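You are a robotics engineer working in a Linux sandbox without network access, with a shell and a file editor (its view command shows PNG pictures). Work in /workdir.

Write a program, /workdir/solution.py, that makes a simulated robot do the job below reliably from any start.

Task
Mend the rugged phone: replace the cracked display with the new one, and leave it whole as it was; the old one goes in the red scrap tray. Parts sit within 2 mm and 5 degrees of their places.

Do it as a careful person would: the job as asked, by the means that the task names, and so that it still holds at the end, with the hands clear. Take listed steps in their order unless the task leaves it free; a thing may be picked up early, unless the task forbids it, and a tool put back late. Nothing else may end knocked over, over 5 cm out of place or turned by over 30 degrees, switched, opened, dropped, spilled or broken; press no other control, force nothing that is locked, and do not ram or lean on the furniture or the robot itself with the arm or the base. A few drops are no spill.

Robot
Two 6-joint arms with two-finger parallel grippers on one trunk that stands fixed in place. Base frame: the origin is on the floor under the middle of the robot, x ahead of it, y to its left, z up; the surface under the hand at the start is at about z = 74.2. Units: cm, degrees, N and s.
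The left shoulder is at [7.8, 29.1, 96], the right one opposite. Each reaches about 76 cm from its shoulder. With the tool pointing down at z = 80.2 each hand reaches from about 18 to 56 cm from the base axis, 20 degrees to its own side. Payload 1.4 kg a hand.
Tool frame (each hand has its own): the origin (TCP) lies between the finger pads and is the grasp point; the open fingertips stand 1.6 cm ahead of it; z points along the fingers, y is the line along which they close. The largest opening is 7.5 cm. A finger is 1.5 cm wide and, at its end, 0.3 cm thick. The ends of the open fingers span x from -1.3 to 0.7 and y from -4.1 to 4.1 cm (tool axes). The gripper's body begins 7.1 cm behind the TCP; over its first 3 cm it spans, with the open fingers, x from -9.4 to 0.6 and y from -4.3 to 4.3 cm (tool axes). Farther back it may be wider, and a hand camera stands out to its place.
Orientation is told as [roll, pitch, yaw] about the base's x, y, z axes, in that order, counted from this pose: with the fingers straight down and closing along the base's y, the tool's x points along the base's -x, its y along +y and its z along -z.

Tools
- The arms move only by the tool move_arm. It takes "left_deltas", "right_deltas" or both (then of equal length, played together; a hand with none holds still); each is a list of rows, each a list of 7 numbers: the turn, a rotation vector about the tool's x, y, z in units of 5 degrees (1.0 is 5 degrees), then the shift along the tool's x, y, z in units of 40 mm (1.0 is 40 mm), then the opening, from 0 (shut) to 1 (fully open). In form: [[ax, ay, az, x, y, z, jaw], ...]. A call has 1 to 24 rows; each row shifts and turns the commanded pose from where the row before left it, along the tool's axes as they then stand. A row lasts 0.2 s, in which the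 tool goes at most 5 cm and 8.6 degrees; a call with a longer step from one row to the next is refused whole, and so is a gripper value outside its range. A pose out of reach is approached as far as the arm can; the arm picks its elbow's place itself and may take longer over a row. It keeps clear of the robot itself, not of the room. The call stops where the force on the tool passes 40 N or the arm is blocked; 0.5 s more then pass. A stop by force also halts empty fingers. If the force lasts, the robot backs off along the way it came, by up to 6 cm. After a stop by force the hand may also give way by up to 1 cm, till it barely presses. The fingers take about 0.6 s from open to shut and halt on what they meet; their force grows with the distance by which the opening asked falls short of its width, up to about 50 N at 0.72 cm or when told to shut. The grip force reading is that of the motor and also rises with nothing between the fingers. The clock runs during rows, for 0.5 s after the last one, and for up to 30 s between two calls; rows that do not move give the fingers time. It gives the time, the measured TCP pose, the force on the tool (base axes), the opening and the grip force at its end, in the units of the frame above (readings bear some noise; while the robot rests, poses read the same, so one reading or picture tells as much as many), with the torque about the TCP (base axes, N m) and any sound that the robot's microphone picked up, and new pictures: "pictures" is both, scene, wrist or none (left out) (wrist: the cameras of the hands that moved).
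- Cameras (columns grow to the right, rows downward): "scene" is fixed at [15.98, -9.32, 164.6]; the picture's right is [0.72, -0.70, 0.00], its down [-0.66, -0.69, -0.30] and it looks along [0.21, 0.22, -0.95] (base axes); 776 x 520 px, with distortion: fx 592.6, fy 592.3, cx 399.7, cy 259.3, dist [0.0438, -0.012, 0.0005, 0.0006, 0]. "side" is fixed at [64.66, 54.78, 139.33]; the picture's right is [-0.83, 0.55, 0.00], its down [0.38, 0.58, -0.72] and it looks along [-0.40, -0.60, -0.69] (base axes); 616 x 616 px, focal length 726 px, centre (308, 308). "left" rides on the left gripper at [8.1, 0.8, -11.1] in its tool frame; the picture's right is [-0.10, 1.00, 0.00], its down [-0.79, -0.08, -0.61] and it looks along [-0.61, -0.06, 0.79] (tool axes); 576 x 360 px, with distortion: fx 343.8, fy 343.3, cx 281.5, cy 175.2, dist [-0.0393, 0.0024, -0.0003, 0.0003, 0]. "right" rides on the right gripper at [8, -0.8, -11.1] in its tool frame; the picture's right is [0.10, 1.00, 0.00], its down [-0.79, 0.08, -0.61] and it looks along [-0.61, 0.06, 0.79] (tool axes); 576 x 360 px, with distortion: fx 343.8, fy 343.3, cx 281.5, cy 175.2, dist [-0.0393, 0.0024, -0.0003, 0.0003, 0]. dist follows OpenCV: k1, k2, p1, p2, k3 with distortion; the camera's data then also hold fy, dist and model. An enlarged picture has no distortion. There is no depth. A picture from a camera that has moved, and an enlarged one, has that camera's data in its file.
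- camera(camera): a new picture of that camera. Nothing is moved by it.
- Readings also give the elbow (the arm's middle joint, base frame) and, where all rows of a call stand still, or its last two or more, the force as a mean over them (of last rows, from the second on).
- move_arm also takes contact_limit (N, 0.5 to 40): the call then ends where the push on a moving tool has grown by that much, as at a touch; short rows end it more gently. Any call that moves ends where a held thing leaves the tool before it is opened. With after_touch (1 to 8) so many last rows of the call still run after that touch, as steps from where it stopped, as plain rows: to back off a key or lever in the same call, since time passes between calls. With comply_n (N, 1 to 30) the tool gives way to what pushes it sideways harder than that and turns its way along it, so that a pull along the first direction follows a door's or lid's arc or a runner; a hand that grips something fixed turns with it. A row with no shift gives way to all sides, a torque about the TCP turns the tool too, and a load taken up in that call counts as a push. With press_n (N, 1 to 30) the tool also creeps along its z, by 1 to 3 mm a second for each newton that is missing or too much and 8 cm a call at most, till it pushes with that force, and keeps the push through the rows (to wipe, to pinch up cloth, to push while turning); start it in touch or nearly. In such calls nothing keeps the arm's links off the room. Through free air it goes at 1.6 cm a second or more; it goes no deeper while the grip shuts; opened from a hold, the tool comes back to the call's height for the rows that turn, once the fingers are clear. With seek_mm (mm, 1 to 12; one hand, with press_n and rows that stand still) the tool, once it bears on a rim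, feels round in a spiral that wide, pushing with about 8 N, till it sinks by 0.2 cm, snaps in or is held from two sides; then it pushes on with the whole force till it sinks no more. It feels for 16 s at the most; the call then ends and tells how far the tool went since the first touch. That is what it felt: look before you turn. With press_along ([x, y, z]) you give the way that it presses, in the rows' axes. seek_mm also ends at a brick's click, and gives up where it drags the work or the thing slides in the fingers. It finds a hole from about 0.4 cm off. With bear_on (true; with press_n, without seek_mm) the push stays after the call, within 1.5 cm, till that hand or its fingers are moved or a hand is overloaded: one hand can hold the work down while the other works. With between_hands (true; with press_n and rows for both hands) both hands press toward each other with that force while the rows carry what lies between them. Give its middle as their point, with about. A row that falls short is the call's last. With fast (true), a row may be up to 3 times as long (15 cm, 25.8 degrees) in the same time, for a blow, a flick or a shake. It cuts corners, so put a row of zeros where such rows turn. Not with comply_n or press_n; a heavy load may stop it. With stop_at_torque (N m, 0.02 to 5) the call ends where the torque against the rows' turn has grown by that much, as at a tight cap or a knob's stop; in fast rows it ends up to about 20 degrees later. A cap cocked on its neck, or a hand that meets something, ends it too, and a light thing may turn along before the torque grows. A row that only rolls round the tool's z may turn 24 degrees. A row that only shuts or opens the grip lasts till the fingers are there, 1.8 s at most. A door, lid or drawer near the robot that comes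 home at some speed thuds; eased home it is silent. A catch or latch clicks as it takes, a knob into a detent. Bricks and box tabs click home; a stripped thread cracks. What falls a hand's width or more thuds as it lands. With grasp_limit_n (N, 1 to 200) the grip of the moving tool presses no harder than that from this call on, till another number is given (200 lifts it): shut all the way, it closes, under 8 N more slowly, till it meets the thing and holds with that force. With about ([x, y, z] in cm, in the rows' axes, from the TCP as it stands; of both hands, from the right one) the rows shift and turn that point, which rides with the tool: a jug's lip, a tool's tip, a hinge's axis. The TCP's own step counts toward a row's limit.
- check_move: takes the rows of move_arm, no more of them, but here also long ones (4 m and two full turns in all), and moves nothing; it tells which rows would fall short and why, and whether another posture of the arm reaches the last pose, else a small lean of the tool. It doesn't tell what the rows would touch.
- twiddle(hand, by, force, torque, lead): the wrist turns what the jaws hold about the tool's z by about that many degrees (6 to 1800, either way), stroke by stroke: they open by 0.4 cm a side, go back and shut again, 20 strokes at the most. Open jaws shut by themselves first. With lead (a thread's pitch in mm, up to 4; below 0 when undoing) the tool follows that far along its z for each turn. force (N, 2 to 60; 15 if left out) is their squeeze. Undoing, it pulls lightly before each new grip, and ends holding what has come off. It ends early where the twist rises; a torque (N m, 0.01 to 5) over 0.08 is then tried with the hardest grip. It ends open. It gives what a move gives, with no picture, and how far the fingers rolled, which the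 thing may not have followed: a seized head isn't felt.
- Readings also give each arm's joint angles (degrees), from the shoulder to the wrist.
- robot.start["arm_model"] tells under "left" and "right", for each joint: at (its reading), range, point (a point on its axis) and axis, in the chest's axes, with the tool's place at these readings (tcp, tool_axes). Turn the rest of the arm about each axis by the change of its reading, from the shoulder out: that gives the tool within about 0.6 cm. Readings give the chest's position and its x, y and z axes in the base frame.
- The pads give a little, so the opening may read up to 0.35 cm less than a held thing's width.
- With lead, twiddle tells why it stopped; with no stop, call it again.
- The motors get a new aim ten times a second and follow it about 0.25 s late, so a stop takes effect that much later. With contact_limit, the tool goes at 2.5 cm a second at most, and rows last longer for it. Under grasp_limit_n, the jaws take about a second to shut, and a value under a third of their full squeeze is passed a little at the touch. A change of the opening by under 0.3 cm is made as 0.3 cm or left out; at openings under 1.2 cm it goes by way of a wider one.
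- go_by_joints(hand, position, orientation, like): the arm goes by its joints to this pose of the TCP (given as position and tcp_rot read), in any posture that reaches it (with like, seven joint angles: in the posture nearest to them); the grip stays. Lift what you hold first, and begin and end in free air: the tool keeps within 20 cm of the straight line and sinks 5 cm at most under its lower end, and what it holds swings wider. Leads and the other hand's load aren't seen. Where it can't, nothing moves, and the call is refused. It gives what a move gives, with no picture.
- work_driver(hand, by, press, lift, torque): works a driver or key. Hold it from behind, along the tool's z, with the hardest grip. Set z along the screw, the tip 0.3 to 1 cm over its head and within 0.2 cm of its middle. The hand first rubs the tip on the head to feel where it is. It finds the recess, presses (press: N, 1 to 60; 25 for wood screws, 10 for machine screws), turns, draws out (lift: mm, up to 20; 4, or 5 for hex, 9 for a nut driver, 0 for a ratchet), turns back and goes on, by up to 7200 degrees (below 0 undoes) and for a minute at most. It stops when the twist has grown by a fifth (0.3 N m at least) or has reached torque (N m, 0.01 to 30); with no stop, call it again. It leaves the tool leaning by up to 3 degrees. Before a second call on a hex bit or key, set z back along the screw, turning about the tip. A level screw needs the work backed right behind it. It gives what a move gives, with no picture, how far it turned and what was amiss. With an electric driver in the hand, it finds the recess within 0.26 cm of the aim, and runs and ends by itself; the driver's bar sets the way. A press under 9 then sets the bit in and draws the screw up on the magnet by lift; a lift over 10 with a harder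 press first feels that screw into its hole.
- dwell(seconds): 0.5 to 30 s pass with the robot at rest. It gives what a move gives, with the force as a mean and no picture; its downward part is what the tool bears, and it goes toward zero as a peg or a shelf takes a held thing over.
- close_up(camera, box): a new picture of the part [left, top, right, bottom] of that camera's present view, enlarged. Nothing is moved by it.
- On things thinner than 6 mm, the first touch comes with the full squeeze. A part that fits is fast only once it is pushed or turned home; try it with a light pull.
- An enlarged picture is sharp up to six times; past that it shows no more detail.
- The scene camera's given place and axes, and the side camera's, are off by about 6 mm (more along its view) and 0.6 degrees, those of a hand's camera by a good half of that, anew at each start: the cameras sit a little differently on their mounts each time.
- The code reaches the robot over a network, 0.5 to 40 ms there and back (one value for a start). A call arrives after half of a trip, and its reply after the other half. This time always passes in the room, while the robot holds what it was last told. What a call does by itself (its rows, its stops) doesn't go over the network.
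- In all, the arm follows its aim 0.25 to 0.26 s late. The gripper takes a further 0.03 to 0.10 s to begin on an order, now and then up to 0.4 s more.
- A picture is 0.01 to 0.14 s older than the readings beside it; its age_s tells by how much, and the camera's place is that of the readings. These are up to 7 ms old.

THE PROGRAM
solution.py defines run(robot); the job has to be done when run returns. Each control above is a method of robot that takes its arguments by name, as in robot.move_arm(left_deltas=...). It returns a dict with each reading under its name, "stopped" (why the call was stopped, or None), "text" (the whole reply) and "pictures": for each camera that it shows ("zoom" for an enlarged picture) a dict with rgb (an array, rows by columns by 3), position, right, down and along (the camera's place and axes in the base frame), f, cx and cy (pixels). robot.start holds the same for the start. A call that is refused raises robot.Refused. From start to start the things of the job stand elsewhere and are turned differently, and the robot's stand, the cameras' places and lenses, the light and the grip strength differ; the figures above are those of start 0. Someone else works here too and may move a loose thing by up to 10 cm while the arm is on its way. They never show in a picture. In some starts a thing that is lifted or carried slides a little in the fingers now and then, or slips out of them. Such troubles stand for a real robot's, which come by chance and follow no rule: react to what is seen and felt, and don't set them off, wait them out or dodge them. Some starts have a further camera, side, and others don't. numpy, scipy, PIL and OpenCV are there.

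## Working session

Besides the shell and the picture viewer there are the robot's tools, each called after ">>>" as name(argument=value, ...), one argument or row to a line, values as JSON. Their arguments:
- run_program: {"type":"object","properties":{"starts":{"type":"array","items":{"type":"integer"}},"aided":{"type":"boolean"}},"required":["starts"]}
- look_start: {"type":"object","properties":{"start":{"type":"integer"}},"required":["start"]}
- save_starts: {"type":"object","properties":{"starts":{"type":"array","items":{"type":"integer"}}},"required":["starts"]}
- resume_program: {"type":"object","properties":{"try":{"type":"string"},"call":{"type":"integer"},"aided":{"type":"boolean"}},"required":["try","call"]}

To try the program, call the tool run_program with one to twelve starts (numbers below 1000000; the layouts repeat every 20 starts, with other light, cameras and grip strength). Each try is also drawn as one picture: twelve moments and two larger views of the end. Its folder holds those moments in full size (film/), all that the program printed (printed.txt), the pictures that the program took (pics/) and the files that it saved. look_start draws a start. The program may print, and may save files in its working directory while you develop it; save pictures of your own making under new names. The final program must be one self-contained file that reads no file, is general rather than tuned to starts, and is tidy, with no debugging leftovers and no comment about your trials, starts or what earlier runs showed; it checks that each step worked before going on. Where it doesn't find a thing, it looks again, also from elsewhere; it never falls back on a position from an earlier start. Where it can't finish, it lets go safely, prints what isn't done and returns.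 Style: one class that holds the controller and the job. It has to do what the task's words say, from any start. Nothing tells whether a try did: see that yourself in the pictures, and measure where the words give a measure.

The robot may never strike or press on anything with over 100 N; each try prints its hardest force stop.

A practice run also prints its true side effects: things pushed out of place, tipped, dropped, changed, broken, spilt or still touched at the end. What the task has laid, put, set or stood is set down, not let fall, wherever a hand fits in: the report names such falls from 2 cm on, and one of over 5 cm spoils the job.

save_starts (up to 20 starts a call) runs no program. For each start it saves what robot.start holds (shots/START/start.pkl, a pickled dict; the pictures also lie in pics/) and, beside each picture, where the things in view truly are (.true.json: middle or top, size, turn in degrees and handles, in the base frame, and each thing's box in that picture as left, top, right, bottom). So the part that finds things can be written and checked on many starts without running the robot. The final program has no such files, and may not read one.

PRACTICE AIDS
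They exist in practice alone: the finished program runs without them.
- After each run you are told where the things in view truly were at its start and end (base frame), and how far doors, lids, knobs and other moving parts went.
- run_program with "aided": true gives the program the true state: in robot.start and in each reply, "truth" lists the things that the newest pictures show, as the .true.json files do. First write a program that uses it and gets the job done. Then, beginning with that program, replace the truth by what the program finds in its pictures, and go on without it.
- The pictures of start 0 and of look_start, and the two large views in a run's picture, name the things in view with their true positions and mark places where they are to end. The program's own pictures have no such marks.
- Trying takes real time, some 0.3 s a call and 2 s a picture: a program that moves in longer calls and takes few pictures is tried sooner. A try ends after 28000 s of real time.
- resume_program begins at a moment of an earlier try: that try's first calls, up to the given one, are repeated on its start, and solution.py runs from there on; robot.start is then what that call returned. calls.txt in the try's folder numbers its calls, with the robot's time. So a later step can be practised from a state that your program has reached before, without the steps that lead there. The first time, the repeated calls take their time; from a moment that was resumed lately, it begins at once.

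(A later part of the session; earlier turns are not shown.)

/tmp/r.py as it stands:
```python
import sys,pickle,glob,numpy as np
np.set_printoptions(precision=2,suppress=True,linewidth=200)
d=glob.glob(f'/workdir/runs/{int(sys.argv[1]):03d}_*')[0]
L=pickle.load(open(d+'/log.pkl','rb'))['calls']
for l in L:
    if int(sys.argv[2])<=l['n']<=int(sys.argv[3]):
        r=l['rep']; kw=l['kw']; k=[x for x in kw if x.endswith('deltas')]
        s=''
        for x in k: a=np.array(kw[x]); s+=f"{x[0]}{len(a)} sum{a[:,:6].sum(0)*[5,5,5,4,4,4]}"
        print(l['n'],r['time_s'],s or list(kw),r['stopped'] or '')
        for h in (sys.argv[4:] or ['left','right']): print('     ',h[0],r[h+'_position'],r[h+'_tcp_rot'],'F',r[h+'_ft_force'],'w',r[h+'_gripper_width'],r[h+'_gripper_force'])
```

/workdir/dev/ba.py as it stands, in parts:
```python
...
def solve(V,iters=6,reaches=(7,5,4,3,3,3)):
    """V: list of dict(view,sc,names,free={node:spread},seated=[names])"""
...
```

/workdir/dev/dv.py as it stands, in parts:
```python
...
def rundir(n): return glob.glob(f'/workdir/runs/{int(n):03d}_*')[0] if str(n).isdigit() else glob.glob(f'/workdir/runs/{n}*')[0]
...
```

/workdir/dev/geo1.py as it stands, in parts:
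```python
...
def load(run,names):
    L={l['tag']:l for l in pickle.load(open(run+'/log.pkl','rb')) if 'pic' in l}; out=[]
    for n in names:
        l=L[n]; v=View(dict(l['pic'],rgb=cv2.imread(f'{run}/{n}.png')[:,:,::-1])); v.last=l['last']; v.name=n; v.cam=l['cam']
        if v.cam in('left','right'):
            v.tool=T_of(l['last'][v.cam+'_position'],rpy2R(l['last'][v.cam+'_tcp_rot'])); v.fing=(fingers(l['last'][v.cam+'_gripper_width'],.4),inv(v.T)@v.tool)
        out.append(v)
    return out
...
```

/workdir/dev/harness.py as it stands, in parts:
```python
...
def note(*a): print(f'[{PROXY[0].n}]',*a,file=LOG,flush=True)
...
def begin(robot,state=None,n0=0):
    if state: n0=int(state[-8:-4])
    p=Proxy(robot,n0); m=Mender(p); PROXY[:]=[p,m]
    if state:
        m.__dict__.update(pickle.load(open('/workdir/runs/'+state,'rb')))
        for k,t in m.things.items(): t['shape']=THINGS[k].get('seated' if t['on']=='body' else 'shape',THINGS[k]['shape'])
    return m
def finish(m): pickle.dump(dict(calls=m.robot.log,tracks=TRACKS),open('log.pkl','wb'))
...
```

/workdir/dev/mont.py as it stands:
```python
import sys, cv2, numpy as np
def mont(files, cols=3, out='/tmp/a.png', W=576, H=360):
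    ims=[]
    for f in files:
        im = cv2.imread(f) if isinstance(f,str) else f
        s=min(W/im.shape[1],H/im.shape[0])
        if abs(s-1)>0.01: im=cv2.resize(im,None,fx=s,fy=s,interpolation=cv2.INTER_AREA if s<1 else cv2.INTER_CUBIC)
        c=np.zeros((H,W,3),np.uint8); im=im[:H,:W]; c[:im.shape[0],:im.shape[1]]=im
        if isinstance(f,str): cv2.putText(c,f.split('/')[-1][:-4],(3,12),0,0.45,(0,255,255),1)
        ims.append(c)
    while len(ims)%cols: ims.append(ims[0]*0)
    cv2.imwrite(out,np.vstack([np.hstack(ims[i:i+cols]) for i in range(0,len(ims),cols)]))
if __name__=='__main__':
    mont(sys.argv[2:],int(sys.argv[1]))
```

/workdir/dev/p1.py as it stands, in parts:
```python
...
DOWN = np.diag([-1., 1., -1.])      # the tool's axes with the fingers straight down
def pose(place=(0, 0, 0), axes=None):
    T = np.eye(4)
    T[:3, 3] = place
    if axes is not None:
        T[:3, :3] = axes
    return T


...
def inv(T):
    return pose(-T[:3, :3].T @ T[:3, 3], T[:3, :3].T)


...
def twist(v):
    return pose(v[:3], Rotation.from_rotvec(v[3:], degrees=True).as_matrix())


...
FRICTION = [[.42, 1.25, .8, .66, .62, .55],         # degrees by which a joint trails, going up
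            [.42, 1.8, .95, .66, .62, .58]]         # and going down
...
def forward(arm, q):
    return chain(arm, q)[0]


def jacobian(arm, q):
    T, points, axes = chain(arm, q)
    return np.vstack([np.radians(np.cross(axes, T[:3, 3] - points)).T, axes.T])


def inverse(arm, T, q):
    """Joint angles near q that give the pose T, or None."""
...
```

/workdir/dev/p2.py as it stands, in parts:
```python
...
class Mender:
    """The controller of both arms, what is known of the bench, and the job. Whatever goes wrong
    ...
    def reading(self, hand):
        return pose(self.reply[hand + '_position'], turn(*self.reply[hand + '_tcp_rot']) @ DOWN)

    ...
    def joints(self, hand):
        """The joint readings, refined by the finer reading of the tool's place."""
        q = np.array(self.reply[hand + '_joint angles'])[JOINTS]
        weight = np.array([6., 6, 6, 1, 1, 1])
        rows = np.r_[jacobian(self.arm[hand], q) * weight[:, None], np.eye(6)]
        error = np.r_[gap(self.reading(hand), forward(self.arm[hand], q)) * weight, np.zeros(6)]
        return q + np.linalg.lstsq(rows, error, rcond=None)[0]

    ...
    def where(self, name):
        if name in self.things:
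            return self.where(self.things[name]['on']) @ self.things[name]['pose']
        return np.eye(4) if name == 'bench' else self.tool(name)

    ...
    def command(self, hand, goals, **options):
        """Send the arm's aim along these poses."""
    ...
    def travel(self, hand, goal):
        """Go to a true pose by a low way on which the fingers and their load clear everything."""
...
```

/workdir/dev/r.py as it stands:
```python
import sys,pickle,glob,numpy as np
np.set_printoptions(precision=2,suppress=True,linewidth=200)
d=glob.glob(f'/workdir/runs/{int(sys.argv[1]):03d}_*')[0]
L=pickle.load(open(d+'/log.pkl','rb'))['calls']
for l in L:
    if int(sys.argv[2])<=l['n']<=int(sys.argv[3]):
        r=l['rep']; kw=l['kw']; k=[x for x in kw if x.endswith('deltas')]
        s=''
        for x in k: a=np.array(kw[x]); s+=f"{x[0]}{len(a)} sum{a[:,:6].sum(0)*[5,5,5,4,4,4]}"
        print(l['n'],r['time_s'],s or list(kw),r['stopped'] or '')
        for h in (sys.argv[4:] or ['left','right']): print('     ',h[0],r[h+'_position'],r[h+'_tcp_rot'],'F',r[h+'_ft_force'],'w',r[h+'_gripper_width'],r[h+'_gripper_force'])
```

>>> resume_program(
  try="034_start15",
  call=179,
)

```text
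start 15: the program ran to its end; ended at 721 s after 349 calls; force stops 0; side effects: rp screen is still touched; picture: runs/036_start15/film.png
truly, at the start (base frame, cm): rugged phone body middle [38.0, 4.5, 76.3], turned -90.0 degrees; new display middle [38.8, 16.9, 75.5], turned -63.0 degrees; phone bezel middle [38.0, 4.5, 77.0], turned -90.0 degrees; orange bumper middle [44.6, 4.5, 77.1], turned -90.0 degrees; grey bumper middle [31.4, 4.5, 77.1], turned -90.0 degrees; cracked display middle [38.0, 4.5, 76.8], turned -90.0 degrees; scrap top [38.0, -18.0, 74.6], turned -90.0 degrees; red scrap tray middle [38.0, -18.0, 75.4], turned -90.0 degrees; purple cloth middle [36.8, -43.2, 75.5], its own corners [[40.0, -36.5, 74.2], [33.7, -41.9, 74.1], [31.2, -53.6, 74.1], [47.6, -42.1, 74.1]], 25% lying open; screen rest middle [38.8, 16.9, 74.7], turned -66.0 degrees; leaflet middle [69.7, 0.6, 87.5], turned -88.0 degrees
truly, at the end (base frame, cm): rugged phone body middle [38.0, 4.5, 76.3], turned -90.0 degrees; new display middle [37.6, 37.1, 88.0], turned -91.0 degrees; display bracket middle [45.2, 27.0, 74.4], turned -90.0 degrees; display bracket middle [28.1, 15.1, 74.4], turned -91.0 degrees; phone bezel middle [31.4, -6.2, 74.5], turned -90.0 degrees; orange bumper middle [36.1, 25.9, 74.9], turned -91.0 degrees; grey bumper middle [31.8, 24.3, 74.9], turned -91.0 degrees; cracked display middle [37.8, -18.2, 74.8], turned -89.0 degrees; scrap top [38.0, -18.0, 74.6], turned -90.0 degrees; purple cloth middle [36.8, -43.2, 75.5], its own corners [[40.0, -36.5, 74.2], [33.7, -41.9, 74.1], [31.2, -53.6, 74.1], [47.6, -42.1, 74.1]], 25% lying open; screen rest middle [38.8, 16.9, 74.7], turned -66.0 degrees; red scrap tray middle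 [38.0, -18.0, 75.4], turned -90.0 degrees; stock carton middle [72.1, 51.9, 81.5], turned -87.0 degrees; stock carton middle [72.3, 52.2, 78.5], turned -90.0 degrees; stock carton middle [72.5, 52.5, 75.5], turned -92.0 degrees
Trouble: the phone does not look as expected to the right hand.
Trouble: the phone does not look as expected to the right hand.
Trouble: the phone does not look as expected to the right hand.
Trouble: the fingers did not get hold of the cracked display.
179 cracked display ok 4; Trouble: the new display does not sit in its seat.
Trouble: there is no room on the mat.
Trouble: there is no room on the mat.
Trouble: there is no room on the mat.
Trouble: there is no room on the mat.
Trouble: there is no room on the mat.
259 new display FAILED 5; Trouble: there is no room on the mat.
Trouble: there is no room on the mat.
Trouble: there is no room on the mat.
Trouble: there is no room on the mat.
Trouble: there is no room on the mat.
Trouble: there is no room on the mat.
404 FAILED 5; Not done: fit the new display, fit the far bracket, fit the near bracket, fit the bezel, fit the orange bumper, fit the grey bumper.
calls 528 t 720.8
```

```bash
cd /workdir; cut -c1-220 runs/036*/dev.txt | head -90
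```

```text
[179] ===== scrap cracked display t=232
[183]    see r fixt:167/0.68 body:352/0.63 crac:53/0.21 slack[-0.88 -0.09 -0.77  4.59  1.05  1.58] crack[-0.02  0.01 -0.   -0.   -0.05 -0.13]
[183]    see r crac:41/0.17
[183]    see r crac:65/0.58 crack[ 0.2  -0.32  0.06 -1.72  1.36  0.14]
[185]    see r fixt:106/0.66 body:417/0.48 crac:122/0.48 slack[-0.07 -0.01 -0.14 -0.1   0.18 -0.29] crack[ 0.    0.05  0.    0.04 -0.   -0.22]
[185]    see r fixt:106/0.66 body:417/0.48 crac:122/0.48 slack[-0.07 -0.01 -0.14 -0.1   0.18 -0.29] crack[ 0.    0.05  0.    0.04 -0.   -0.22]
[185] TROUBLE in see_phone the phone does not look as expected to the right hand
[190]    see r fixt:188/0.61 body:327/0.42 crac:130/0.42 slack[-0.22  0.14 -0.15 -0.61 -0.57 -0.44] crack[-0.04  0.03  0.   -0.02 -0.04 -0.17]
[190]    see r fixt:188/0.61 body:327/0.42 crac:130/0.42 slack[-0.22  0.14 -0.15 -0.61 -0.57 -0.44] crack[-0.04  0.03  0.   -0.02 -0.04 -0.17]
[190] TROUBLE in see_phone the phone does not look as expected to the right hand
[195]    see r fixt:152/0.51 body:423/0.60 crac:129/0.44 slack[ 0.58 -0.01  0.03 -0.41  2.35 -1.13] crack[ 0.1  -0.04 -0.   -0.03  0.11 -1.06]
[195]    see r crac:129/0.44
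[197]    see r fixt:107/0.82 body:424/0.45 crac:130/0.42 slack[ 0.17 -0.02 -0.13  0.22 -2.25  0.82] crack[ 0.02  0.08 -0.01 -0.05 -0.05  0.77]
[197]    see r fixt:107/0.82 body:424/0.45 crac:130/0.42 slack[ 0.17 -0.02 -0.13  0.22 -2.25  0.82] crack[ 0.02  0.08 -0.01 -0.05 -0.05  0.77]
[197] TROUBLE in see_phone the phone does not look as expected to the right hand
[202]    see r fixt:147/0.64 body:462/0.62 crac:128/0.45 slack[ 0.33  0.1  -0.1   0.08 -1.4   0.24] crack[0.18 0.04 0.02 0.01 0.22 0.29]
[202]    see r crac:128/0.45
[204]    see r fixt:119/0.92 body:453/0.66 crac:110/0.41 slack[ 0.56 -0.06 -0.09  0.22 -0.92  0.29] crack[ 0.29  0.07  0.04 -0.04  0.4   0.36]
[204]    see r crac:107/0.42
[209]    see r fixt:114/0.95 body:384/0.74 crac:95/0.45 slack[ 0.07 -0.04  0.03 -0.05 -0.07 -0.11] crack[ 0.06  0.03  0.01  0.02  0.06 -0.04]
[209]    see r crac:95/0.45
[211]   grip w=0.0
[219]    see r fixt:119/0.81 body:412/0.90 crac:100/0.46 slack[-0.08 -0.08  0.04 -1.2  -0.19  0.21] crack[-0.05 -0.   -0.01  0.02 -0.1  -0.04]
[219]    see r crac:100/0.47
[225]   grip w=0.0
[228]    see r fixt:116/0.80 body:418/0.87 crac:108/0.55 slack[-0.08 -0.14  0.    0.03 -0.09  0.09] crack[-0.13 -0.01 -0.03  0.   -0.21  0.09]
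[228]    see r crac:108/0.54
[230]   grip w=0.0
[231] TROUBLE in grasp the fingers did not get hold of the cracked display
[236]    see r fixt:152/0.84 body:384/0.80 crac:129/0.47 slack[ 0.24 -0.12  0.1   0.13  0.72  0.05] crack[-0.02 -0.02 -0.01 -0.03 -0.17  0.15]
[236]    see r crac:129/0.47
[238]    see r fixt:123/0.77 body:426/0.84 crac:128/0.47 slack[-0.14  0.17 -0.12 -0.4  -0.74  0.15] crack[ 0.01 -0.01 -0.01 -0.04 -0.02  0.01]
[238]    see r crac:128/0.47
[244]    see r fixt:93/0.74 body:383/0.85 crac:117/0.48 slack[ 0.06  0.1  -0.04  0.1   0.09 -0.3 ] crack[ 0.01  0.   -0.01 -0.02 -0.05 -0.08]
[244]    see r crac:116/0.48
[246]   grip w=4.9
[246]   grasp cracked display w=4.9 lean 5 held [-0.04  0.   -0.   -0.07  0.2   0.  ]
[250]    see r tray:69/0.97 tray[ 0.    0.74 -0.5  -0.06  0.61 -0.13]
[257]    see r crac:191/0.98 crack[-0.49  0.04  0.04 -0.08  0.5   0.79]
[257]   lay cracked display [ 38.22 -17.29  74.1    0.47] -> [ 37.21 -17.42  74.14   1.32]
[259] =====  new display t=324
[262]    see l new:155/0.99 new d[ 0.16 -0.06 -0.06  0.52 -0.52 -0.07]
[264]    see l new:124/0.99 new d[ 0.05  0.02 -0.01  0.03 -0.09 -0.22]
[268]    see l new:118/0.99 new d[-0.07  0.03  0.04  0.03 -0.01  0.13]
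[270]   grip w=4.9
[270]   grasp new display w=4.9 lean 0 held [ 0.    0.    0.06 -0.16 -0.34 -0.  ]
[272]    see l new:71/0.99 new d[ 0.01 -0.01 -0.    0.05 -0.02 -0.2 ]
[272]   measure_hold new display [-2.96 -0.01  1.81]
[274]    see l fixt:121/0.96 body:190/0.94 slack[ 0.    0.17 -0.11 -0.64 -0.06 -0.05]
[283]    see l fixt:112/0.96 body:188/0.97 slack[-0.05  0.   -0.02  0.28 -0.2  -0.08]
[283]   align new display (0, 0)
[284]   lower new display [-0.05  0.01  0.16 -0.02 -0.18 -0.25]
[285]   lower new display [-0.16  0.09 -0.02  0.06  0.04 -0.25]
[289]    see l fixt:129/0.93 body:386/0.93 new:46/0.89 slack[-0.03 -0.   -0.04  0.12 -0.03 -0.08] new d[ 0.01  0.    0.01  0.07  0.06 -0.09]
[289]    see l new:45/0.93
[290]    see l fixt:130/0.93 body:394/0.95 new:64/0.92 slack[-0.02 -0.01  0.01  0.09 -0.04 -0.02] new d[ 0.    0.01  0.    0.1  -0.02  0.06]
[290]    see l new:59/0.88
[290] TROUBLE in check_seat the new display does not sit in its seat
[295]    see l fixt:149/0.91 body:491/0.95 new:101/0.89 slack[ 0.1  -0.    0.13 -0.17  0.13  0.12] new d[-0.    0.04  0.01  0.18 -0.02  0.6 ]
[295]    see l new:92/0.90
[297]    see l fixt:121/0.94 body:436/0.94 new:80/0.93 slack[ 0.    0.01 -0.05 -0.01 -0.09  0.07] new d[ 0.    0.    0.    0.24 -0.05  0.14]
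[297]    see l new:75/0.95
[301]    see l fixt:111/0.95 body:396/0.93 new:76/0.89 slack[-0.04 -0.04 -0.05  0.11  0.06 -0.11] new d[-0.01 -0.03  0.    0.11  0.01 -0.39]
[301]    see l new:75/0.89
[303]   grip w=4.9
[303]   grasp new display w=4.9 lean 0 held [ 0.06  0.    0.09  0.22 -0.21 -0.  ]
[324] TROUBLE in find_room there is no room on the mat
[344] TROUBLE in find_room there is no room on the mat
[364] TROUBLE in find_room there is no room on the mat
[384] TROUBLE in find_room there is no room on the mat
[404] TROUBLE in find_room there is no room on the mat
[404] ===== withdraw t=546
[422] TROUBLE in find_room there is no room on the mat
[444] TROUBLE in find_room there is no room on the mat
[464] TROUBLE in find_room there is no room on the mat
[486] TROUBLE in find_room there is no room on the mat
[506] TROUBLE in find_room there is no room on the mat
[528] TROUBLE in find_room there is no room on the mat
```

```bash
cd /workdir; rm -f /tmp/a.png; python3 dev/dv.py 36 2 2 183 209 244 290
```

```text
(no output)
```

View /tmp/a.png

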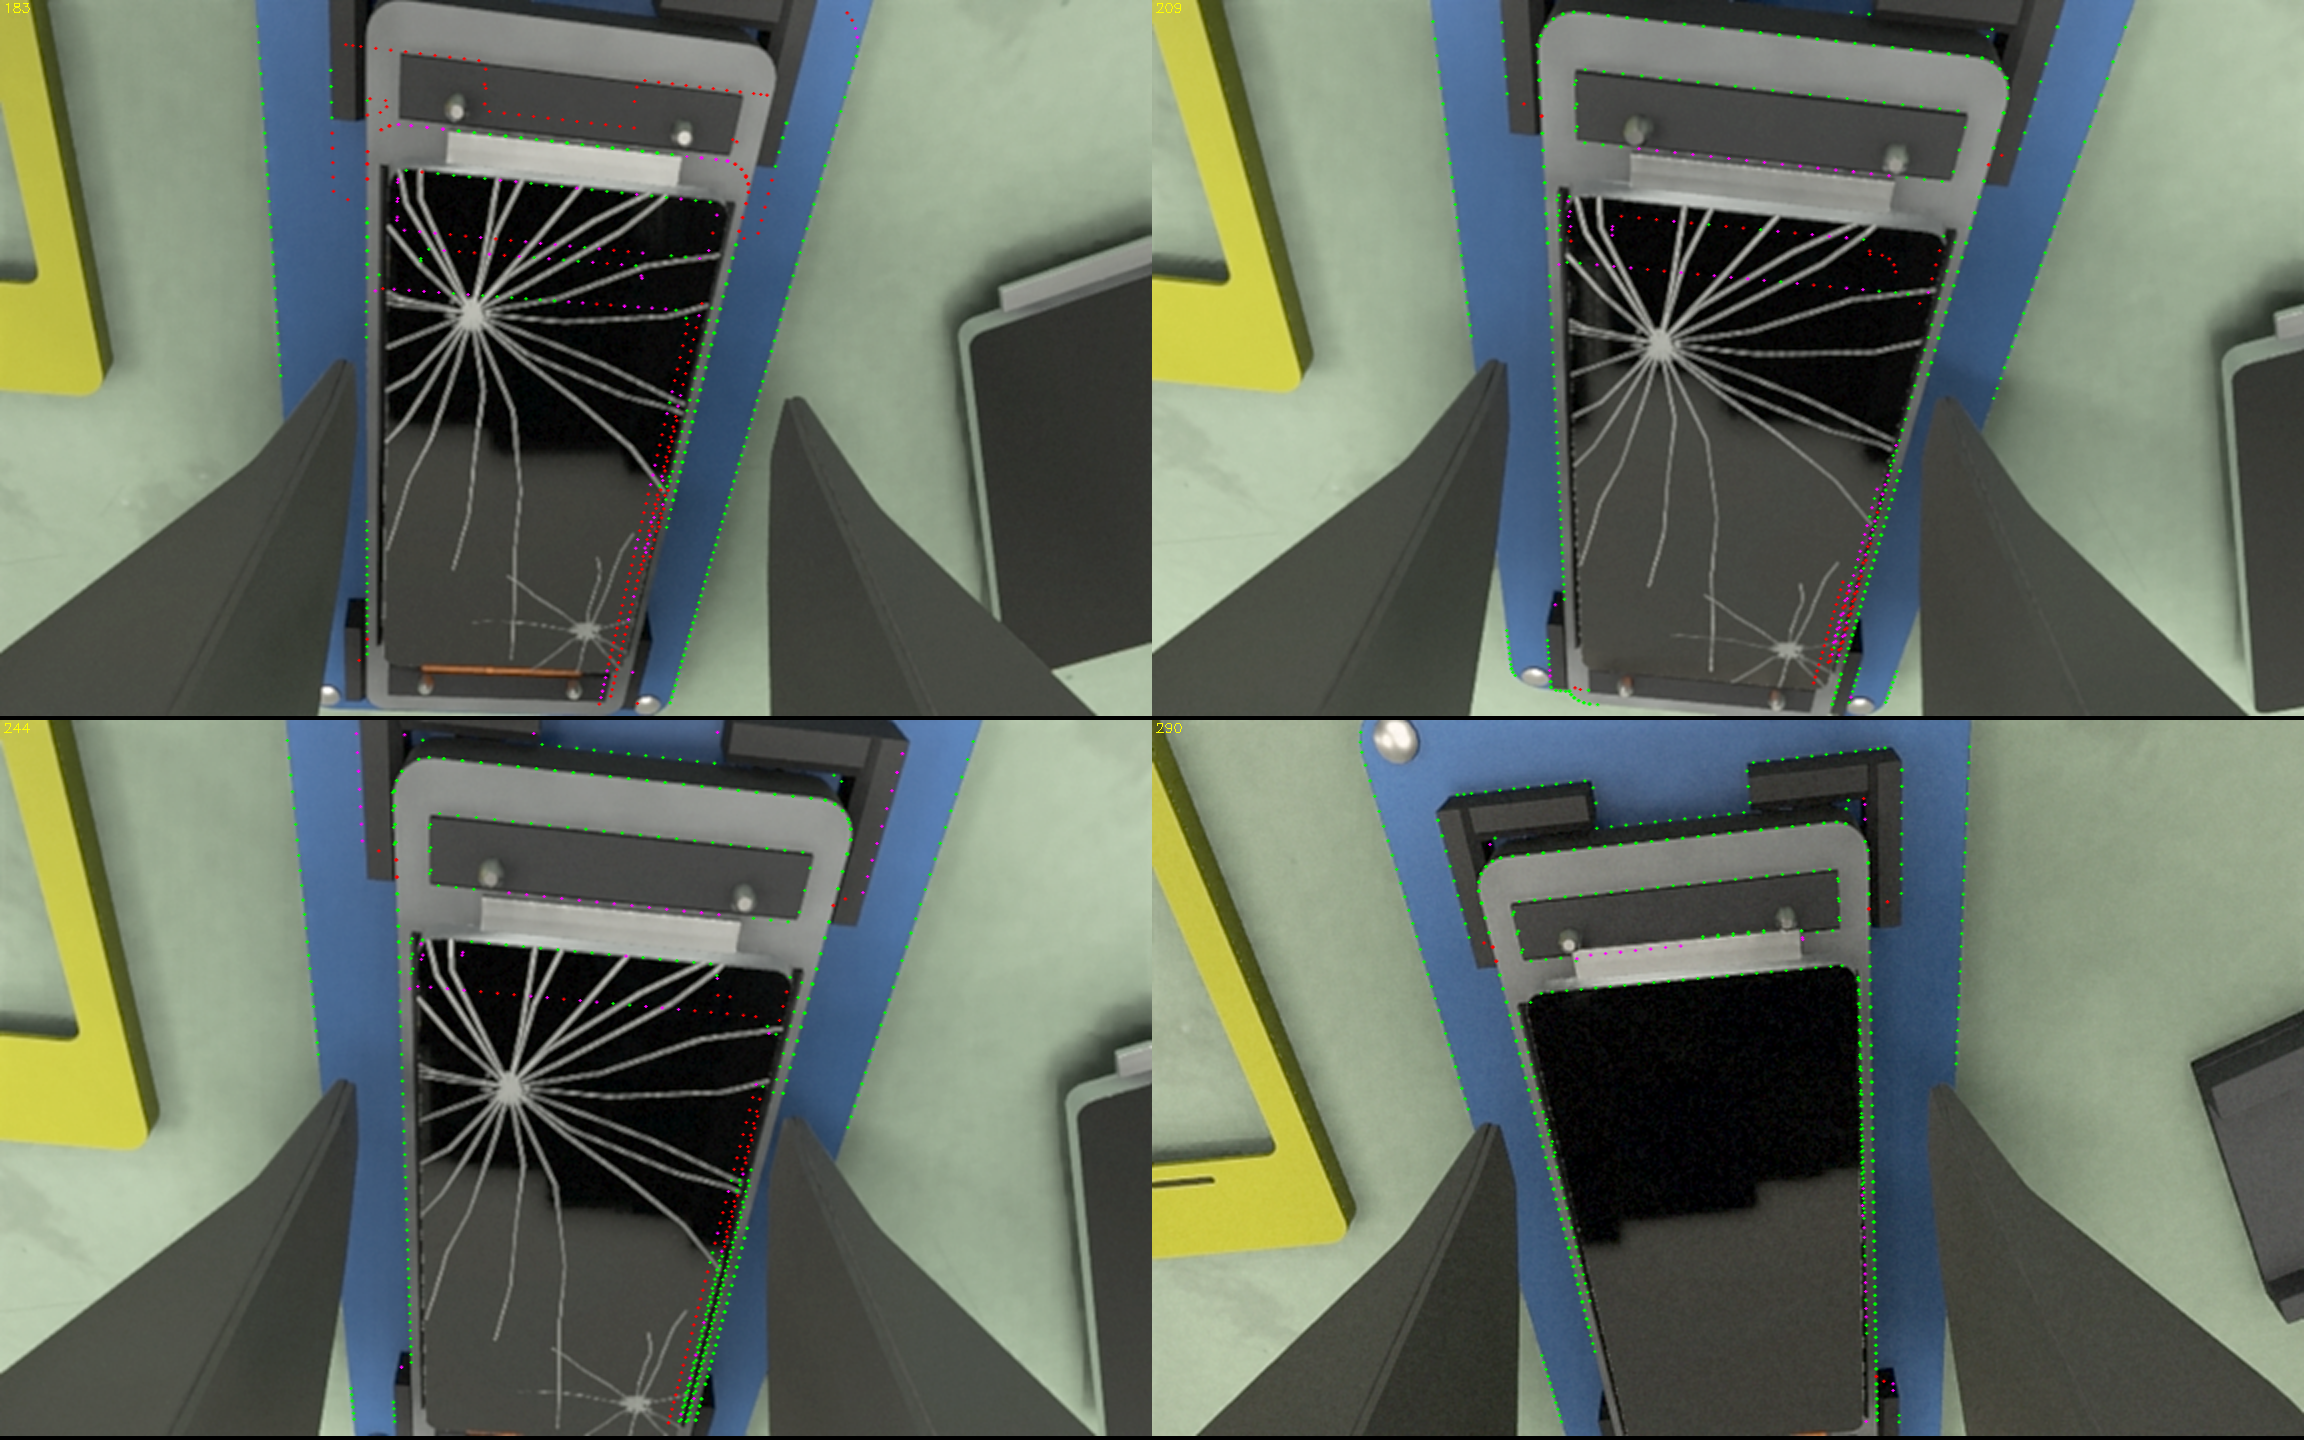

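```bash
cd /workdir; head -c 900 shots/15/pics/*scene*.true.json; echo; python3 dev/r.py 36 275 288 left | cut -c1-150; python3 - <<'E'
import pickle,numpy as np
L=pickle.load(open('/workdir/runs/036_start15/log.pkl','rb'))['calls']
for l in L:
    if 280<=l['n']<=287: print(l['n'],l['rep']['left_joint angles'])
E
```

```text
{"time_s": 0.0, "things": [{"name": "rugged phone body", "centre": [38.0, 4.5, 76.3], "size": [5.7, 14.4, 1.5], "yaw": -90.0, "tilt": 0, "foot_top_z": [75.6, 77.1]}, {"name": "new display", "centre": [38.8, 16.9, 75.5], "size": [5.0, 11.3, 0.5], "yaw": -63.0, "tilt": 0, "foot_top_z": [75.3, 75.8], "box": [231, 344, 316, 402]}, {"name": "phone bezel", "centre": [38.0, 4.5, 77.0], "size": [6.0, 14.4, 0.7], "yaw": -90.0, "tilt": 0, "foot_top_z": [76.6, 77.3], "box": [301, 273, 387, 359]}, {"name": "orange bumper", "centre": [44.6, 4.5, 77.1], "size": [6.6, 1.7, 1.4], "yaw": -90.0, "tilt": 0, "foot_top_z": [76.4, 77.9], "box": [292, 263, 336, 304]}, {"name": "grey bumper", "centre": [31.4, 4.5, 77.1], "size": [6.6, 1.7, 1.4], "yaw": -90.0, "tilt": 0, "foot_top_z": [76.4, 77.9], "box": [354, 329, 397, 371]}, {"name": "cracked display", "centre": [38.0, 4.5, 76.8], "size": [5.0, 11.3, 0.5], "y
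275 340.7 l3 sum[-1.08 -1.73 -2.42 -0.78  0.69  1.22] 
      l [35.35, 4.69, 78.79] [0.7, 1.1, -0.3] F [-1.2, 0.5, 1.3] w 4.9 21.2
276 341.6 l2 sum[ 0.57  0.37  0.87  0.36 -0.14 -0.89] 
      l [35.27, 4.61, 78.82] [0.6, 1.1, -0.5] F [1.0, -1.2, -0.3] w 4.9 21.0
277 342.5 l2 sum[ 1.3  -0.12  1.17 -0.05 -0.42 -0.02] 
      l [35.23, 4.54, 78.86] [0.3, 1.2, -0.9] F [1.4, -1.7, 0.9] w 4.9 20.8
278 343.4 l2 sum[-0.43 -0.43  0.14 -0.12  0.12  0.  ] 
      l [35.24, 4.56, 78.85] [0.4, 1.2, -0.9] F [1.9, -1.5, -1.0] w 4.9 21.4
279 344.3 l2 sum[-0.77 -0.55 -0.7  -0.15  0.17  0.05] 
      l [35.27, 4.61, 78.82] [0.7, 1.0, -0.9] F [-0.3, -0.5, -0.5] w 4.9 21.2
280 345.2 l2 sum[-0.16  1.03 -1.1   0.42 -0.02 -0.07] 
      l [35.24, 4.6, 78.83] [0.7, 1.1, -0.5] F [2.2, -0.5, -0.4] w 4.9 20.7
281 346.1 l2 sum[ 0.04  0.08  0.68  0.02  0.07 -0.01] 
      l [35.2, 4.6, 78.83] [0.7, 1.1, -0.5] F [1.6, -1.0, -1.1] w 4.9 20.8
282 347.1 l2 sum[ 1.15 -0.1   1.13 -0.09 -0.32  0.01] 
      l [35.2, 4.56, 78.83] [0.5, 1.1, -0.9] F [1.2, -1.5, -0.7] w 4.9 21.0
284 348.1 l2 sum[-1.75  1.18 -0.72  0.34  0.45  1.37] 
      l [35.05, 4.72, 78.6] [0.8, 1.3, -0.9] F [-0.3, 0.2, 1.0] w 4.9 20.8
285 349.2 l3 sum[-0.27  0.25 -0.01  0.16  0.16  0.26] 
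      l [34.95, 4.81, 78.43] [0.9, 1.5, -0.9] F [-0.6, 1.7, 2.5] w 4.9 21.1
286 349.9 l1 sum[ 1.1  -1.56  0.01 -0.37 -0.27 -1.2 ] 
      l [34.99, 4.82, 78.48] [0.8, 1.4, -0.9] F [0.5, -1.0, 0.7] w 4.9 21.2
287 351.2 l3 sum[0. 0. 0. 0. 0. 0.] 
      l [34.97, 4.8, 78.48] [0.8, 1.4, -0.9] F [1.5, -1.9, -0.4] w 6.3 0.0
288 352.7 l5 sum[ 1.06 -1.42 -0.14 -0.48 -0.31 -3.37] 
      l [34.71, 5.0, 80.22] [1.0, 1.7, -0.8] F [0.3, -0.1, -2.8] w 6.3 0.1
280 [37.1, 44.6, 0.0, 87.7, 49.0, 89.9, 36.6]
281 [37.1, 44.6, 0.0, 87.7, 49.0, 89.9, 36.5]
282 [37.1, 44.6, 0.0, 87.7, 48.9, 89.8, 36.2]
284 [37.1, 44.7, 0.0, 88.2, 48.7, 89.8, 36.2]
285 [37.1, 44.8, 0.0, 88.4, 48.5, 89.9, 36.2]
286 [37.1, 44.7, 0.0, 88.4, 48.5, 89.8, 36.2]
287 [37.1, 44.7, 0.0, 88.4, 48.5, 89.8, 36.2]
```

```bash
cd /workdir; cat > dev/lag.py <<'E'
import sys; sys.path.insert(0,'/workdir/dev')
from dv import *
def lags(run,hand):
    d=rundir(run); L=pickle.load(open(d+'/log.pkl','rb'))['calls']; st=pickle.load(open(sorted(glob.glob(d+'/state*'))[0],'rb'))
    class R: start=pickle.load(open('/workdir/shots/0/start.pkl','rb'))
    m=Mender(R()); aim=st['aim'][hand]; q0=None; out=[]; prev=None
    for l in L:
        m.reply=l['rep']; q=m.joints(hand)
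        if l['kw'].get('hand')==hand and prev: aim=prev
        prev=m.reading(hand).copy()
        prev=None if False else prev
        for r in l['kw'].get(hand+'_deltas',[]): aim=aim@twist(np.r_[np.array(r[3:6])*4,np.array(r[:3])*5])
        if hand+'_deltas' in l['kw'] and q0 is not None:
            qa=inverse(m.arm[hand],aim,q)
            if qa is not None: out.append((l['n'],len(l['kw'][hand+'_deltas']),q,q-q0,qa-q))
        q0=q
    return out
E
sed -i 's/and prev: aim=prev/and prev is not None: aim=prev/' dev/lag.py; cd dev; python3 -c "
from lag import *
for n,k,q,dq,lag in lags(36,'left'):
    if 260<=n<=303: print(n,k,'dq',dq,'lag',lag)
import pickle
for s in (179,259,404): print(pickle.load(open(rundir(36)+f'/state{s:04d}.pkl','rb'))['friction']['left'])
"
```

```text
260 3 dq [ 0.04 -0.01  0.01 -0.01  0.06  0.02] lag [-0.03 -0.13 -0.12  0.   -0.11  0.06]
261 12 dq [ 44.    29.96  -2.05 -25.98  -1.9   72.19] lag [ 0.07  1.34 -2.06  0.07 -0.65  0.93]
263 3 dq [-0.27  2.44 -0.23 -2.02  0.89  0.62] lag [-0.25  1.1  -1.5  -0.4   0.59  0.52]
265 2 dq [ 0.09 -0.08  0.04 -1.08 -0.09 -0.3 ] lag [-0.09 -0.09 -0.19 -0.25  0.01 -0.82]
266 4 dq [ 0.05  1.66 -0.06 -0.91  0.14 -0.27] lag [ 0.02  1.03 -0.15 -0.34  0.63 -0.49]
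267 2 dq [ 0.06 -0.05 -0.25  0.63 -0.08  0.07] lag [-0.06 -0.12 -1.07  0.56 -0.01 -0.03]
269 1 dq [ 0.03 -0.03  0.03 -0.1  -0.01  0.02] lag [-0.03 -0.15 -0.19  0.14 -0.08  0.03]
270 3 dq [-0.03  0.02 -0.01  0.02 -0.07 -0.02] lag [-0.   -0.16 -0.18  0.12 -0.    0.05]
271 5 dq [ 0.   -1.79 -0.06  1.93  0.04  0.01] lag [-0.08 -1.68 -1.56  1.1  -0.06  0.07]
273 11 dq [ 17.25   8.99 -20.02  11.41  -0.6  -10.23] lag [ 0.25  1.33 -1.7   0.93 -0.75 -0.7 ]
275 3 dq [-0.3   0.98  0.01 -1.78  0.58  0.26] lag [-0.26  1.06 -0.19 -0.25  0.6   0.65]
276 2 dq [ 0.13 -0.06  0.04 -0.   -0.09 -0.04] lag [-0.14 -0.11 -0.2   0.91 -0.    0.08]
277 2 dq [ 0.02 -0.05  0.01 -0.06 -0.31 -0.39] lag [-0.02 -0.13 -0.17  0.13 -0.68 -0.56]
278 2 dq [ 0.   -0.01  0.03 -0.02  0.09  0.01] lag [-0.01 -0.17 -0.19  0.09 -0.16 -0.69]
279 2 dq [ 0.08  0.04 -0.03  0.03  0.39  0.08] lag [-0.08 -0.21 -0.12  0.04  0.4  -0.07]
280 2 dq [-0.03 -0.02  0.04  0.06 -0.08  0.39] lag [ 0.02 -0.15 -0.19  0.9  -0.02  0.73]
281 2 dq [ 0.03 -0.01  0.04  0.02 -0.02 -0.04] lag [-0.03 -0.16 -0.19  0.92 -0.08  0.06]
282 2 dq [ 0.03 -0.    0.   -0.1  -0.12 -0.34] lag [-0.03 -0.17 -0.16  0.23 -0.83 -0.71]
284 2 dq [-0.02  0.1   0.45 -0.23  0.07 -0.01] lag [ 0.02  1.8  -0.62  0.37 -0.17  0.03]
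285 3 dq [-0.    0.12  0.25 -0.16  0.03 -0.01] lag [-0.    1.82 -0.42  0.3  -0.14  0.02]
286 1 dq [-0.06 -0.09  0.01 -0.02 -0.04 -0.03] lag [ 0.05 -0.09 -0.17  0.15 -0.06  0.05]
287 3 dq [ 0.03 -0.    0.    0.   -0.01  0.02] lag [ 0.02 -0.09 -0.18  0.15 -0.05  0.03]
288 5 dq [-0.03 -2.19 -0.43  2.97 -0.03  0.04] lag [-0.03 -1.64 -1.81  1.22 -0.04  0.06]
291 1 dq [-0.05  0.01  0.1  -0.17  0.01 -0.03] lag [ 0.05 -0.19 -0.26  0.29 -0.12  0.04]
292 5 dq [-0.01 -2.13 -0.58  3.11 -0.   -0.01] lag [ 0.03 -1.46 -2.07  1.31 -0.05  0.1 ]
294 2 dq [ 0.21  1.24  0.01 -2.49  0.22 -0.08] lag [ 0.25  1.42 -1.45 -0.11  0.52 -0.72]
296 4 dq [-0.07  1.57  1.22 -2.34 -0.01  0.41] lag [ 0.02  1.46  0.08 -0.1   0.73  0.87]
298 2 dq [-0.    0.47 -0.09 -0.5   0.27  0.6 ] lag [-0.    1.21 -1.34 -0.08  0.48  0.39]
299 3 dq [ 0.13  0.96  0.01 -0.77  0.05 -0.24] lag [ 0.43  1.13 -0.16 -0.4   0.67 -0.74]
300 2 dq [-0.03 -0.07  0.03 -0.04 -0.32 -0.27] lag [ 0.03 -0.12 -0.22  0.22 -0.76 -0.71]
302 1 dq [-0.01  0.01 -0.01  0.08  0.09 -0.  ] lag [ 0.   -0.2  -0.17  0.1  -0.2  -0.02]
303 3 dq [ 0.   -0.    0.    0.    0.01  0.05] lag [ 0.   -0.19 -0.17  0.09 -0.21 -0.06]
[[0.42 1.3  0.74 0.62 0.62 0.72]
 [0.43 1.69 0.98 0.63 0.79 0.58]]
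[[0.42 1.3  0.74 0.62 0.62 0.72]
 [0.43 1.69 0.98 0.63 0.79 0.58]]
[[0.42 1.28 0.74 0.78 0.55 0.65]
 [0.43 1.69 1.06 0.48 0.77 0.69]]
```

```bash
cd /workdir/dev; python3 -c "
from lag import *
for run,hand in ((34,'left'),(36,'right')):
  for n,k,q,dq,lag in lags(run,hand):
    if n<(200 if run==34 else 260) and (np.abs(dq[1:4])>.25).any() and (np.abs(dq)<6).all(): print(n,k,q[:4].round(),' '.join(f'{\"+\" if d>0 else \"-\"}{l:6.2f} |' if abs(d)>.25 else '        |' for d,l in zip(dq,lag)))
"
```

```text
15 3 [ 29.  17. 134.  29.]         |         |         | - -0.32 |         | +  0.52 |
20 3 [37. 37. 87. 56.]         |         |         | +  0.44 |         |         |
23 4 [ 45.  27. 112.  31.]         | +  1.29 | +  0.44 | - -0.76 | +  1.01 | - -0.31 |
25 2 [ 45.  28. 112.  31.]         | +  1.02 |         | - -0.90 |         | +  0.60 |
26 2 [ 45.  27. 112.  30.]         | - -1.05 |         | - -0.55 |         |         |
28 2 [ 45.  28. 112.  30.]         | +  1.33 |         |         |         |         |
29 7 [ 45.  30. 113.  27.]         | +  1.34 | +  0.50 | - -0.24 | +  0.69 |         |
44 5 [ 45.  28. 112.  30.]         | - -1.65 | - -1.08 | +  0.69 |         |         |
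47 2 [ 45.  27. 112.  31.]         | - -1.65 |         | +  0.72 |         |         |
50 3 [ 13.  17. 139.  12.] +  0.30 | +  0.77 | +  0.34 | - -0.69 |         |         |
51 7 [ 13.  19. 139.   9.]         | +  2.69 | +  0.74 | - -3.39 |         |         |
59 3 [30. 64. 48. 71.]         | +  1.35 | - -1.25 | +  0.59 | - -0.69 | +  0.68 |
61 2 [30. 64. 48. 70.]         |         |         | - -0.85 |         |         |
62 2 [30. 64. 48. 69.]         | +  1.32 | - -0.94 | - -0.52 | - -0.66 |         |
63 7 [30. 65. 49. 67.]         | +  1.22 | +  1.22 | - -0.92 | +  0.66 |         |
64 2 [30. 65. 50. 67.]         |         | +  0.50 | - -0.41 | - -0.67 | +  0.52 |
66 2 [30. 65. 50. 67.] - -0.46 |         |         | +  0.40 | - -0.64 |         |
67 1 [30. 65. 50. 67.]         |         |         | -  0.28 |         |         |
78 4 [30. 65. 50. 67.]         |         |         | +  1.51 |         |         |
83 5 [30. 64. 48. 70.]         | - -1.95 | - -1.51 | +  0.82 |         |         |
88 3 [  6.  34. 111.  37.]         | +  0.90 | +  0.33 | - -0.28 |         |         |
89 7 [  7.  36. 112.  35.]         | +  2.14 | +  0.68 | - -2.10 |         |         |
98 4 [31. 62. 52. 67.] - -0.50 | +  1.65 |         | - -0.06 |         |         |
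100 2 [31. 62. 54. 66.]         |         | +  0.08 | - -0.02 | +  0.66 |         |
101 5 [31. 63. 55. 64.]         | +  1.36 | +  0.07 | - -0.15 |         | - -0.48 |
104 2 [31. 63. 54. 65.]         |         | - -0.79 | +  0.47 |         |         |
105 2 [31. 63. 54. 64.]         |         |         | - -0.28 |         |         |
117 4 [31. 63. 54. 65.]         |         | - -1.25 | +  1.12 |         |         |
121 5 [31. 62. 52. 67.]         | - -2.19 | - -1.34 | +  0.91 |         |         |
124 2 [31. 62. 52. 68.]         |         | - -0.85 | +  0.68 |         |         |
127 3 [45. 68. 47. 66.]         | +  1.12 | +  0.81 | - -0.63 |         |         |
128 7 [45. 69. 47. 65.]         | +  1.45 | +  1.80 | - -1.96 |         | - -0.46 |
131 6 [45. 68. 45. 68.]         | - -1.82 | - -2.11 | +  1.40 |         |         |
133 3 [45. 67. 45. 68.]         |         | - -1.73 |         |         |         |
134 3 [45. 68. 44. 70.]         |         | - -1.06 | +  0.75 |         |         |
137 4 [40. 39. 97. 45.] +  0.25 | +  1.34 | +  0.23 | - -0.10 | +  0.51 | +  0.53 |
139 2 [40. 39. 97. 45.]         | +  0.82 |         |         | - -0.83 |         |
140 2 [40. 39. 97. 45.]         | - -1.70 |         | - -0.42 |         |         |
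141 3 [40. 40. 98. 44.]         | +  1.43 | +  0.48 | - -0.57 | +  0.58 |         |
142 2 [40. 40. 98. 43.]         |         |         | - -0.45 | +  0.57 |         |
146 5 [40. 38. 98. 45.]         | - -1.88 | - -1.33 | +  0.89 |         |         |
148 2 [40. 38. 98. 46.]         |         |         | +  0.97 |         |         |
151 3 [ 30.  27. 125.  29.] +  0.27 | +  0.62 | +  0.44 | - -0.39 |         |         |
152 7 [ 29.  29. 125.  27.]         | +  2.31 | +  0.61 | - -2.44 |         |         |
155 6 [ 30.  24. 124.  33.]         | - -1.35 | - -1.12 | +  0.76 |         |         |
157 3 [ 30.  22. 124.  35.]         | - -1.44 | - -1.07 | +  0.72 |         |         |
160 4 [32. 56. 64. 57.]         | +  1.47 | +  0.63 | - -0.44 |         |         |
162 2 [32. 56. 64. 56.]         | +  1.09 |         | - -0.69 |         |         |
163 4 [32. 57. 65. 55.]         | +  1.34 | +  1.10 | - -0.83 |         |         |
164 2 [32. 57. 65. 55.]         |         | +  0.72 | - -0.52 |         |         |
169 5 [32. 56. 64. 57.]         | - -2.15 | - -1.35 | +  0.99 |         |         |
171 2 [32. 56. 64. 58.]         |         | - -1.05 | +  0.67 |         |         |
174 3 [ 4. 45. 91. 41.] +  0.31 | +  1.58 | +  0.04 | - -0.47 |         |         |
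175 8 [ 4. 47. 91. 38.]         | +  2.17 | + -0.39 | - -1.22 |         |         |
178 6 [ 4. 44. 90. 42.]         | - -1.57 | - -1.62 | +  1.06 |         |         |
180 3 [ 4. 44. 90. 42.]         |         | - -1.34 |         |         |         |
181 2 [ 4. 43. 90. 44.]         | - -1.79 | - -1.22 | +  0.87 |         |         |
184 3 [37. 43. 89. 49.] - -0.47 | +  1.40 | + -0.02 | -  0.20 | +  0.41 | +  0.59 |
186 2 [37. 44. 89. 49.]         | +  1.34 |         |         |         |         |
188 2 [37. 44. 88. 49.]         | +  1.15 | - -1.23 | +  0.84 |         |         |
189 4 [37. 45. 89. 47.]         | +  1.33 | +  0.30 | - -0.08 | - -0.79 |         |
193 2 [37. 44. 89. 48.]         |         |         | +  0.94 |         |         |
194 2 [37. 44. 89. 48.]         |         | - -1.05 | +  0.70 |         | +  0.69 |
197 5 [37. 43. 88. 50.]         | - -1.99 | - -1.74 | +  1.24 |         |         |
198 2 [37. 43. 88. 50.]         | - -1.65 |         |         |         |         |
188 5 [43. 65. 42. 78.]         |         | - -0.75 | +  0.65 |         |         |
193 5 [44. 59. 52. 72.]         | - -2.37 | - -0.82 | +  0.66 |         |         |
194 2 [44. 59. 54. 69.]         | - -1.67 | +  1.18 | - -1.29 |         |         |
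196 4 [44. 61. 55. 68.] - -0.25 | +  1.46 | +  0.50 | - -0.46 | - -0.53 |         |
200 5 [44. 60. 52. 71.]         | - -1.93 | - -1.18 | +  0.92 |         |         |
203 3 [46. 55. 64. 60.] +  0.46 | - -2.16 | +  1.65 | - -1.54 | +  0.80 | +  0.81 |
205 2 [46. 55. 65. 59.] +  0.50 | - -2.29 | +  1.35 | - -1.24 | +  0.81 | +  0.77 |
206 4 [46. 55. 66. 58.]         |         | +  1.41 | - -1.28 |         |         |
207 2 [46. 55. 67. 57.]         |         | +  0.93 | - -0.79 | - -0.55 |         |
213 2 [46. 55. 66. 58.]         |         |         | +  0.27 |         |         |
220 2 [46. 54. 69. 55.] - -0.36 | - -2.27 | +  1.04 | - -1.01 | - -0.55 |         |
221 2 [46. 54. 69. 54.]         | - -1.91 | +  0.97 | - -0.89 |         |         |
222 2 [45. 54. 69. 55.] - -0.26 |         |         | +  0.72 | - -0.55 | - -0.79 |
223 2 [46. 54. 69. 56.] +  0.59 |         |         | + -0.11 | +  0.77 |         |
225 3 [46. 54. 69. 55.]         |         |         | -  0.10 | -  0.52 |         |
227 2 [46. 54. 69. 55.]         |         |         | - -1.20 |         |         |
234 5 [46. 53. 66. 59.]         | - -2.47 | - -0.00 | +  0.15 |         |         |
235 2 [45. 56. 60. 65.] - -0.40 | +  1.15 | - -0.44 | +  0.51 | - -0.83 | - -0.89 |
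237 4 [45. 56. 63. 62.]         | +  1.47 | +  0.73 | - -0.77 | - -0.65 |         |
239 2 [45. 57. 63. 61.]         | +  0.97 |         | - -1.46 |         |         |
240 4 [45. 57. 64. 60.]         | +  1.11 | +  1.57 | - -1.50 |         |         |
241 2 [45. 57. 64. 59.]         |         | +  0.88 | - -0.87 | +  0.65 |         |
242 2 [45. 57. 65. 59.]         |         | +  0.63 | - -0.66 |         |         |
243 2 [45. 57. 64. 60.]         |         | - -0.78 | +  0.48 |         |         |
247 5 [45. 56. 63. 62.]         | - -2.57 | - -0.47 | +  0.24 |         |         |
248 2 [45. 56. 63. 63.]         | - -2.04 |         | +  1.07 |         |         |
251 4 [ 19.  30. 111.  37.] +  0.36 | +  1.11 | - -1.25 | -  0.84 | - -0.48 | +  0.54 |
252 3 [ 19.  33. 113.  33.] - -0.23 | +  1.15 | +  0.34 | - -0.82 | +  0.56 |         |
253 7 [ 19.  34. 113.  32.] +  0.31 | +  2.62 |         | - -3.25 |         |         |
256 6 [ 19.  30. 111.  37.]         | - -1.22 | - -0.95 | +  0.65 |         |         |
258 2 [ 19.  29. 111.  38.]         | - -1.59 | - -0.31 | +  0.20 |         |         |
```

```bash
cd /workdir/dev; cat > /tmp/k.py <<'E'
import sys; sys.path.insert(0,'/workdir/dev')
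from lag import *
class R: start=pickle.load(open('/workdir/shots/0/start.pkl','rb'))
m=Mender(R()); F=np.array(FRICTION)
for hand,runs in(('left',[(34,179),(36,320)]),('right',[(34,179),(36,320)])):
    D=[x for r,last in runs for x in lags(r,hand) if x[0]<=last]
    obs=[]
    for n,k,q,dq,lag in D:
        Ji=np.linalg.inv(jacobian(m.arm[hand],q))
        for j in range(6):
            if .25<abs(dq[j]) and (np.abs(dq)<8).all():
                e=lag[j]-(F[0,j] if dq[j]>0 else -F[1,j])
                if np.abs(lag[3])<1.6: obs.append((n,Ji[j],e,j,np.sign(dq[j])))
    N=np.array([o[0] for o in obs]); A=np.array([o[1] for o in obs]); e=np.array([o[2] for o in obs])
    print(hand,len(e),'rms',e.std())
    for a in range(0,320,30):
        w=(N>=a)&(N<a+30)
        if w.sum()>8:
            x=np.linalg.solve(A[w].T@A[w]+np.diag([.2]*3+[1]*3),A[w].T@e[w]); print(a,w.sum(),x,'rms',np.sqrt((e[w]**2).mean()).round(2),(e[w]-A[w]@x).std().round(2))
E
python3 /tmp/k.py
```

```text
left 193 rms 0.3883455211694573
0 18 [ 0.12 -0.07  0.03  0.03 -0.15  0.08] rms 0.29 0.25
30 14 [ 0.09 -0.04  0.07 -0.09 -0.13  0.1 ] rms 0.22 0.16
60 24 [ 0.07  0.09  0.16 -0.05 -0.03  0.04] rms 0.35 0.31
90 18 [0.02 0.   0.06 0.07 0.09 0.05] rms 0.4 0.24
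120 34 [-0.02 -0.12  0.15 -0.1  -0.03 -0.08] rms 0.36 0.26
150 36 [ 0.18  0.1   0.03 -0.35  0.04 -0.06] rms 0.44 0.33
240 11 [-0.03 -0.03  0.12 -0.01  0.01 -0.1 ] rms 0.22 0.14
270 32 [ 0.22 -0.28  0.26 -0.25 -0.19 -0.03] rms 0.52 0.17
right 145 rms 1.0250930010736121
30 11 [ 0.06  0.43 -0.09 -2.93 -0.59 -0.96] rms 3.32 2.35
60 12 [ 0.15 -0.1  -0.03 -0.09 -0.02  0.18] rms 0.58 0.45
90 13 [-0.19 -0.13 -0.4   0.04  0.87 -0.  ] rms 0.82 0.62
180 34 [ 0.03  0.04  0.05  0.1  -0.25  0.05] rms 0.38 0.31
210 36 [ 0.   -0.07 -0.01 -0.14 -0.26  0.21] rms 0.47 0.38
240 32 [ 0.01 -0.1   0.02  0.05  0.07 -0.09] rms 0.44 0.42
```

```bash
cd /workdir; cat > dev/x2.py <<'E'
def run(robot):
    m=begin(robot,'034_start15/state0179.pkl'); h='left'; arm=m.arm[h]
    m.travel(h,m.where('body')@pose([-3,0,10],DOWN))
    def go(qa,rows,tag):
        q0=m.joints(h); m.command(h,[forward(arm,qa)]*rows); q=m.joints(h); note(tag,'dq',q-q0,'lag',qa-q)
    def series(d,n,rows,tag):
        qa=m.joints(h)+np.sign(d)*np.array([.4,1.5,.9,.64,.6,.6])
        for i in range(n): qa=qa+d; go(qa,rows,tag)
    d=np.array([1,1,-1,1,1,1])*.5
    series(d,10,2,'A'); series(-d,10,2,'B'); series(d,10,1,'C'); series(-d,10,4,'D')
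    for k in range(4):
        for s in(1,-1):
            q=m.joints(h); go(q+np.array([0,-.2,-.1,0,0,0]),2,'rest')
            q=m.joints(h); go(q+np.array([0,s*2.-.2,-.1,0,0,0]),2,'sh')
            go(q+np.array([0,s*2.4-.2,-.1,0,0,0]),2,'sh2')
    # resync
    T=m.aim[h]; ang=Rotation.from_matrix(T[:3,:3]@DOWN).as_euler('xyz',degrees=True)
    m.reply=m.robot.go_by_joints(hand=h,position=[float(x) for x in T[:3,3]],orientation=[float(x) for x in ang],like=m.reply[h+'_joint angles'])
    series(d,8,2,'E'); series(-d,8,2,'F')
    finish(m)
E
cat dev/p1.py dev/p2.py dev/harness.py dev/x2.py > solution.py
```

```text
(no output)
```

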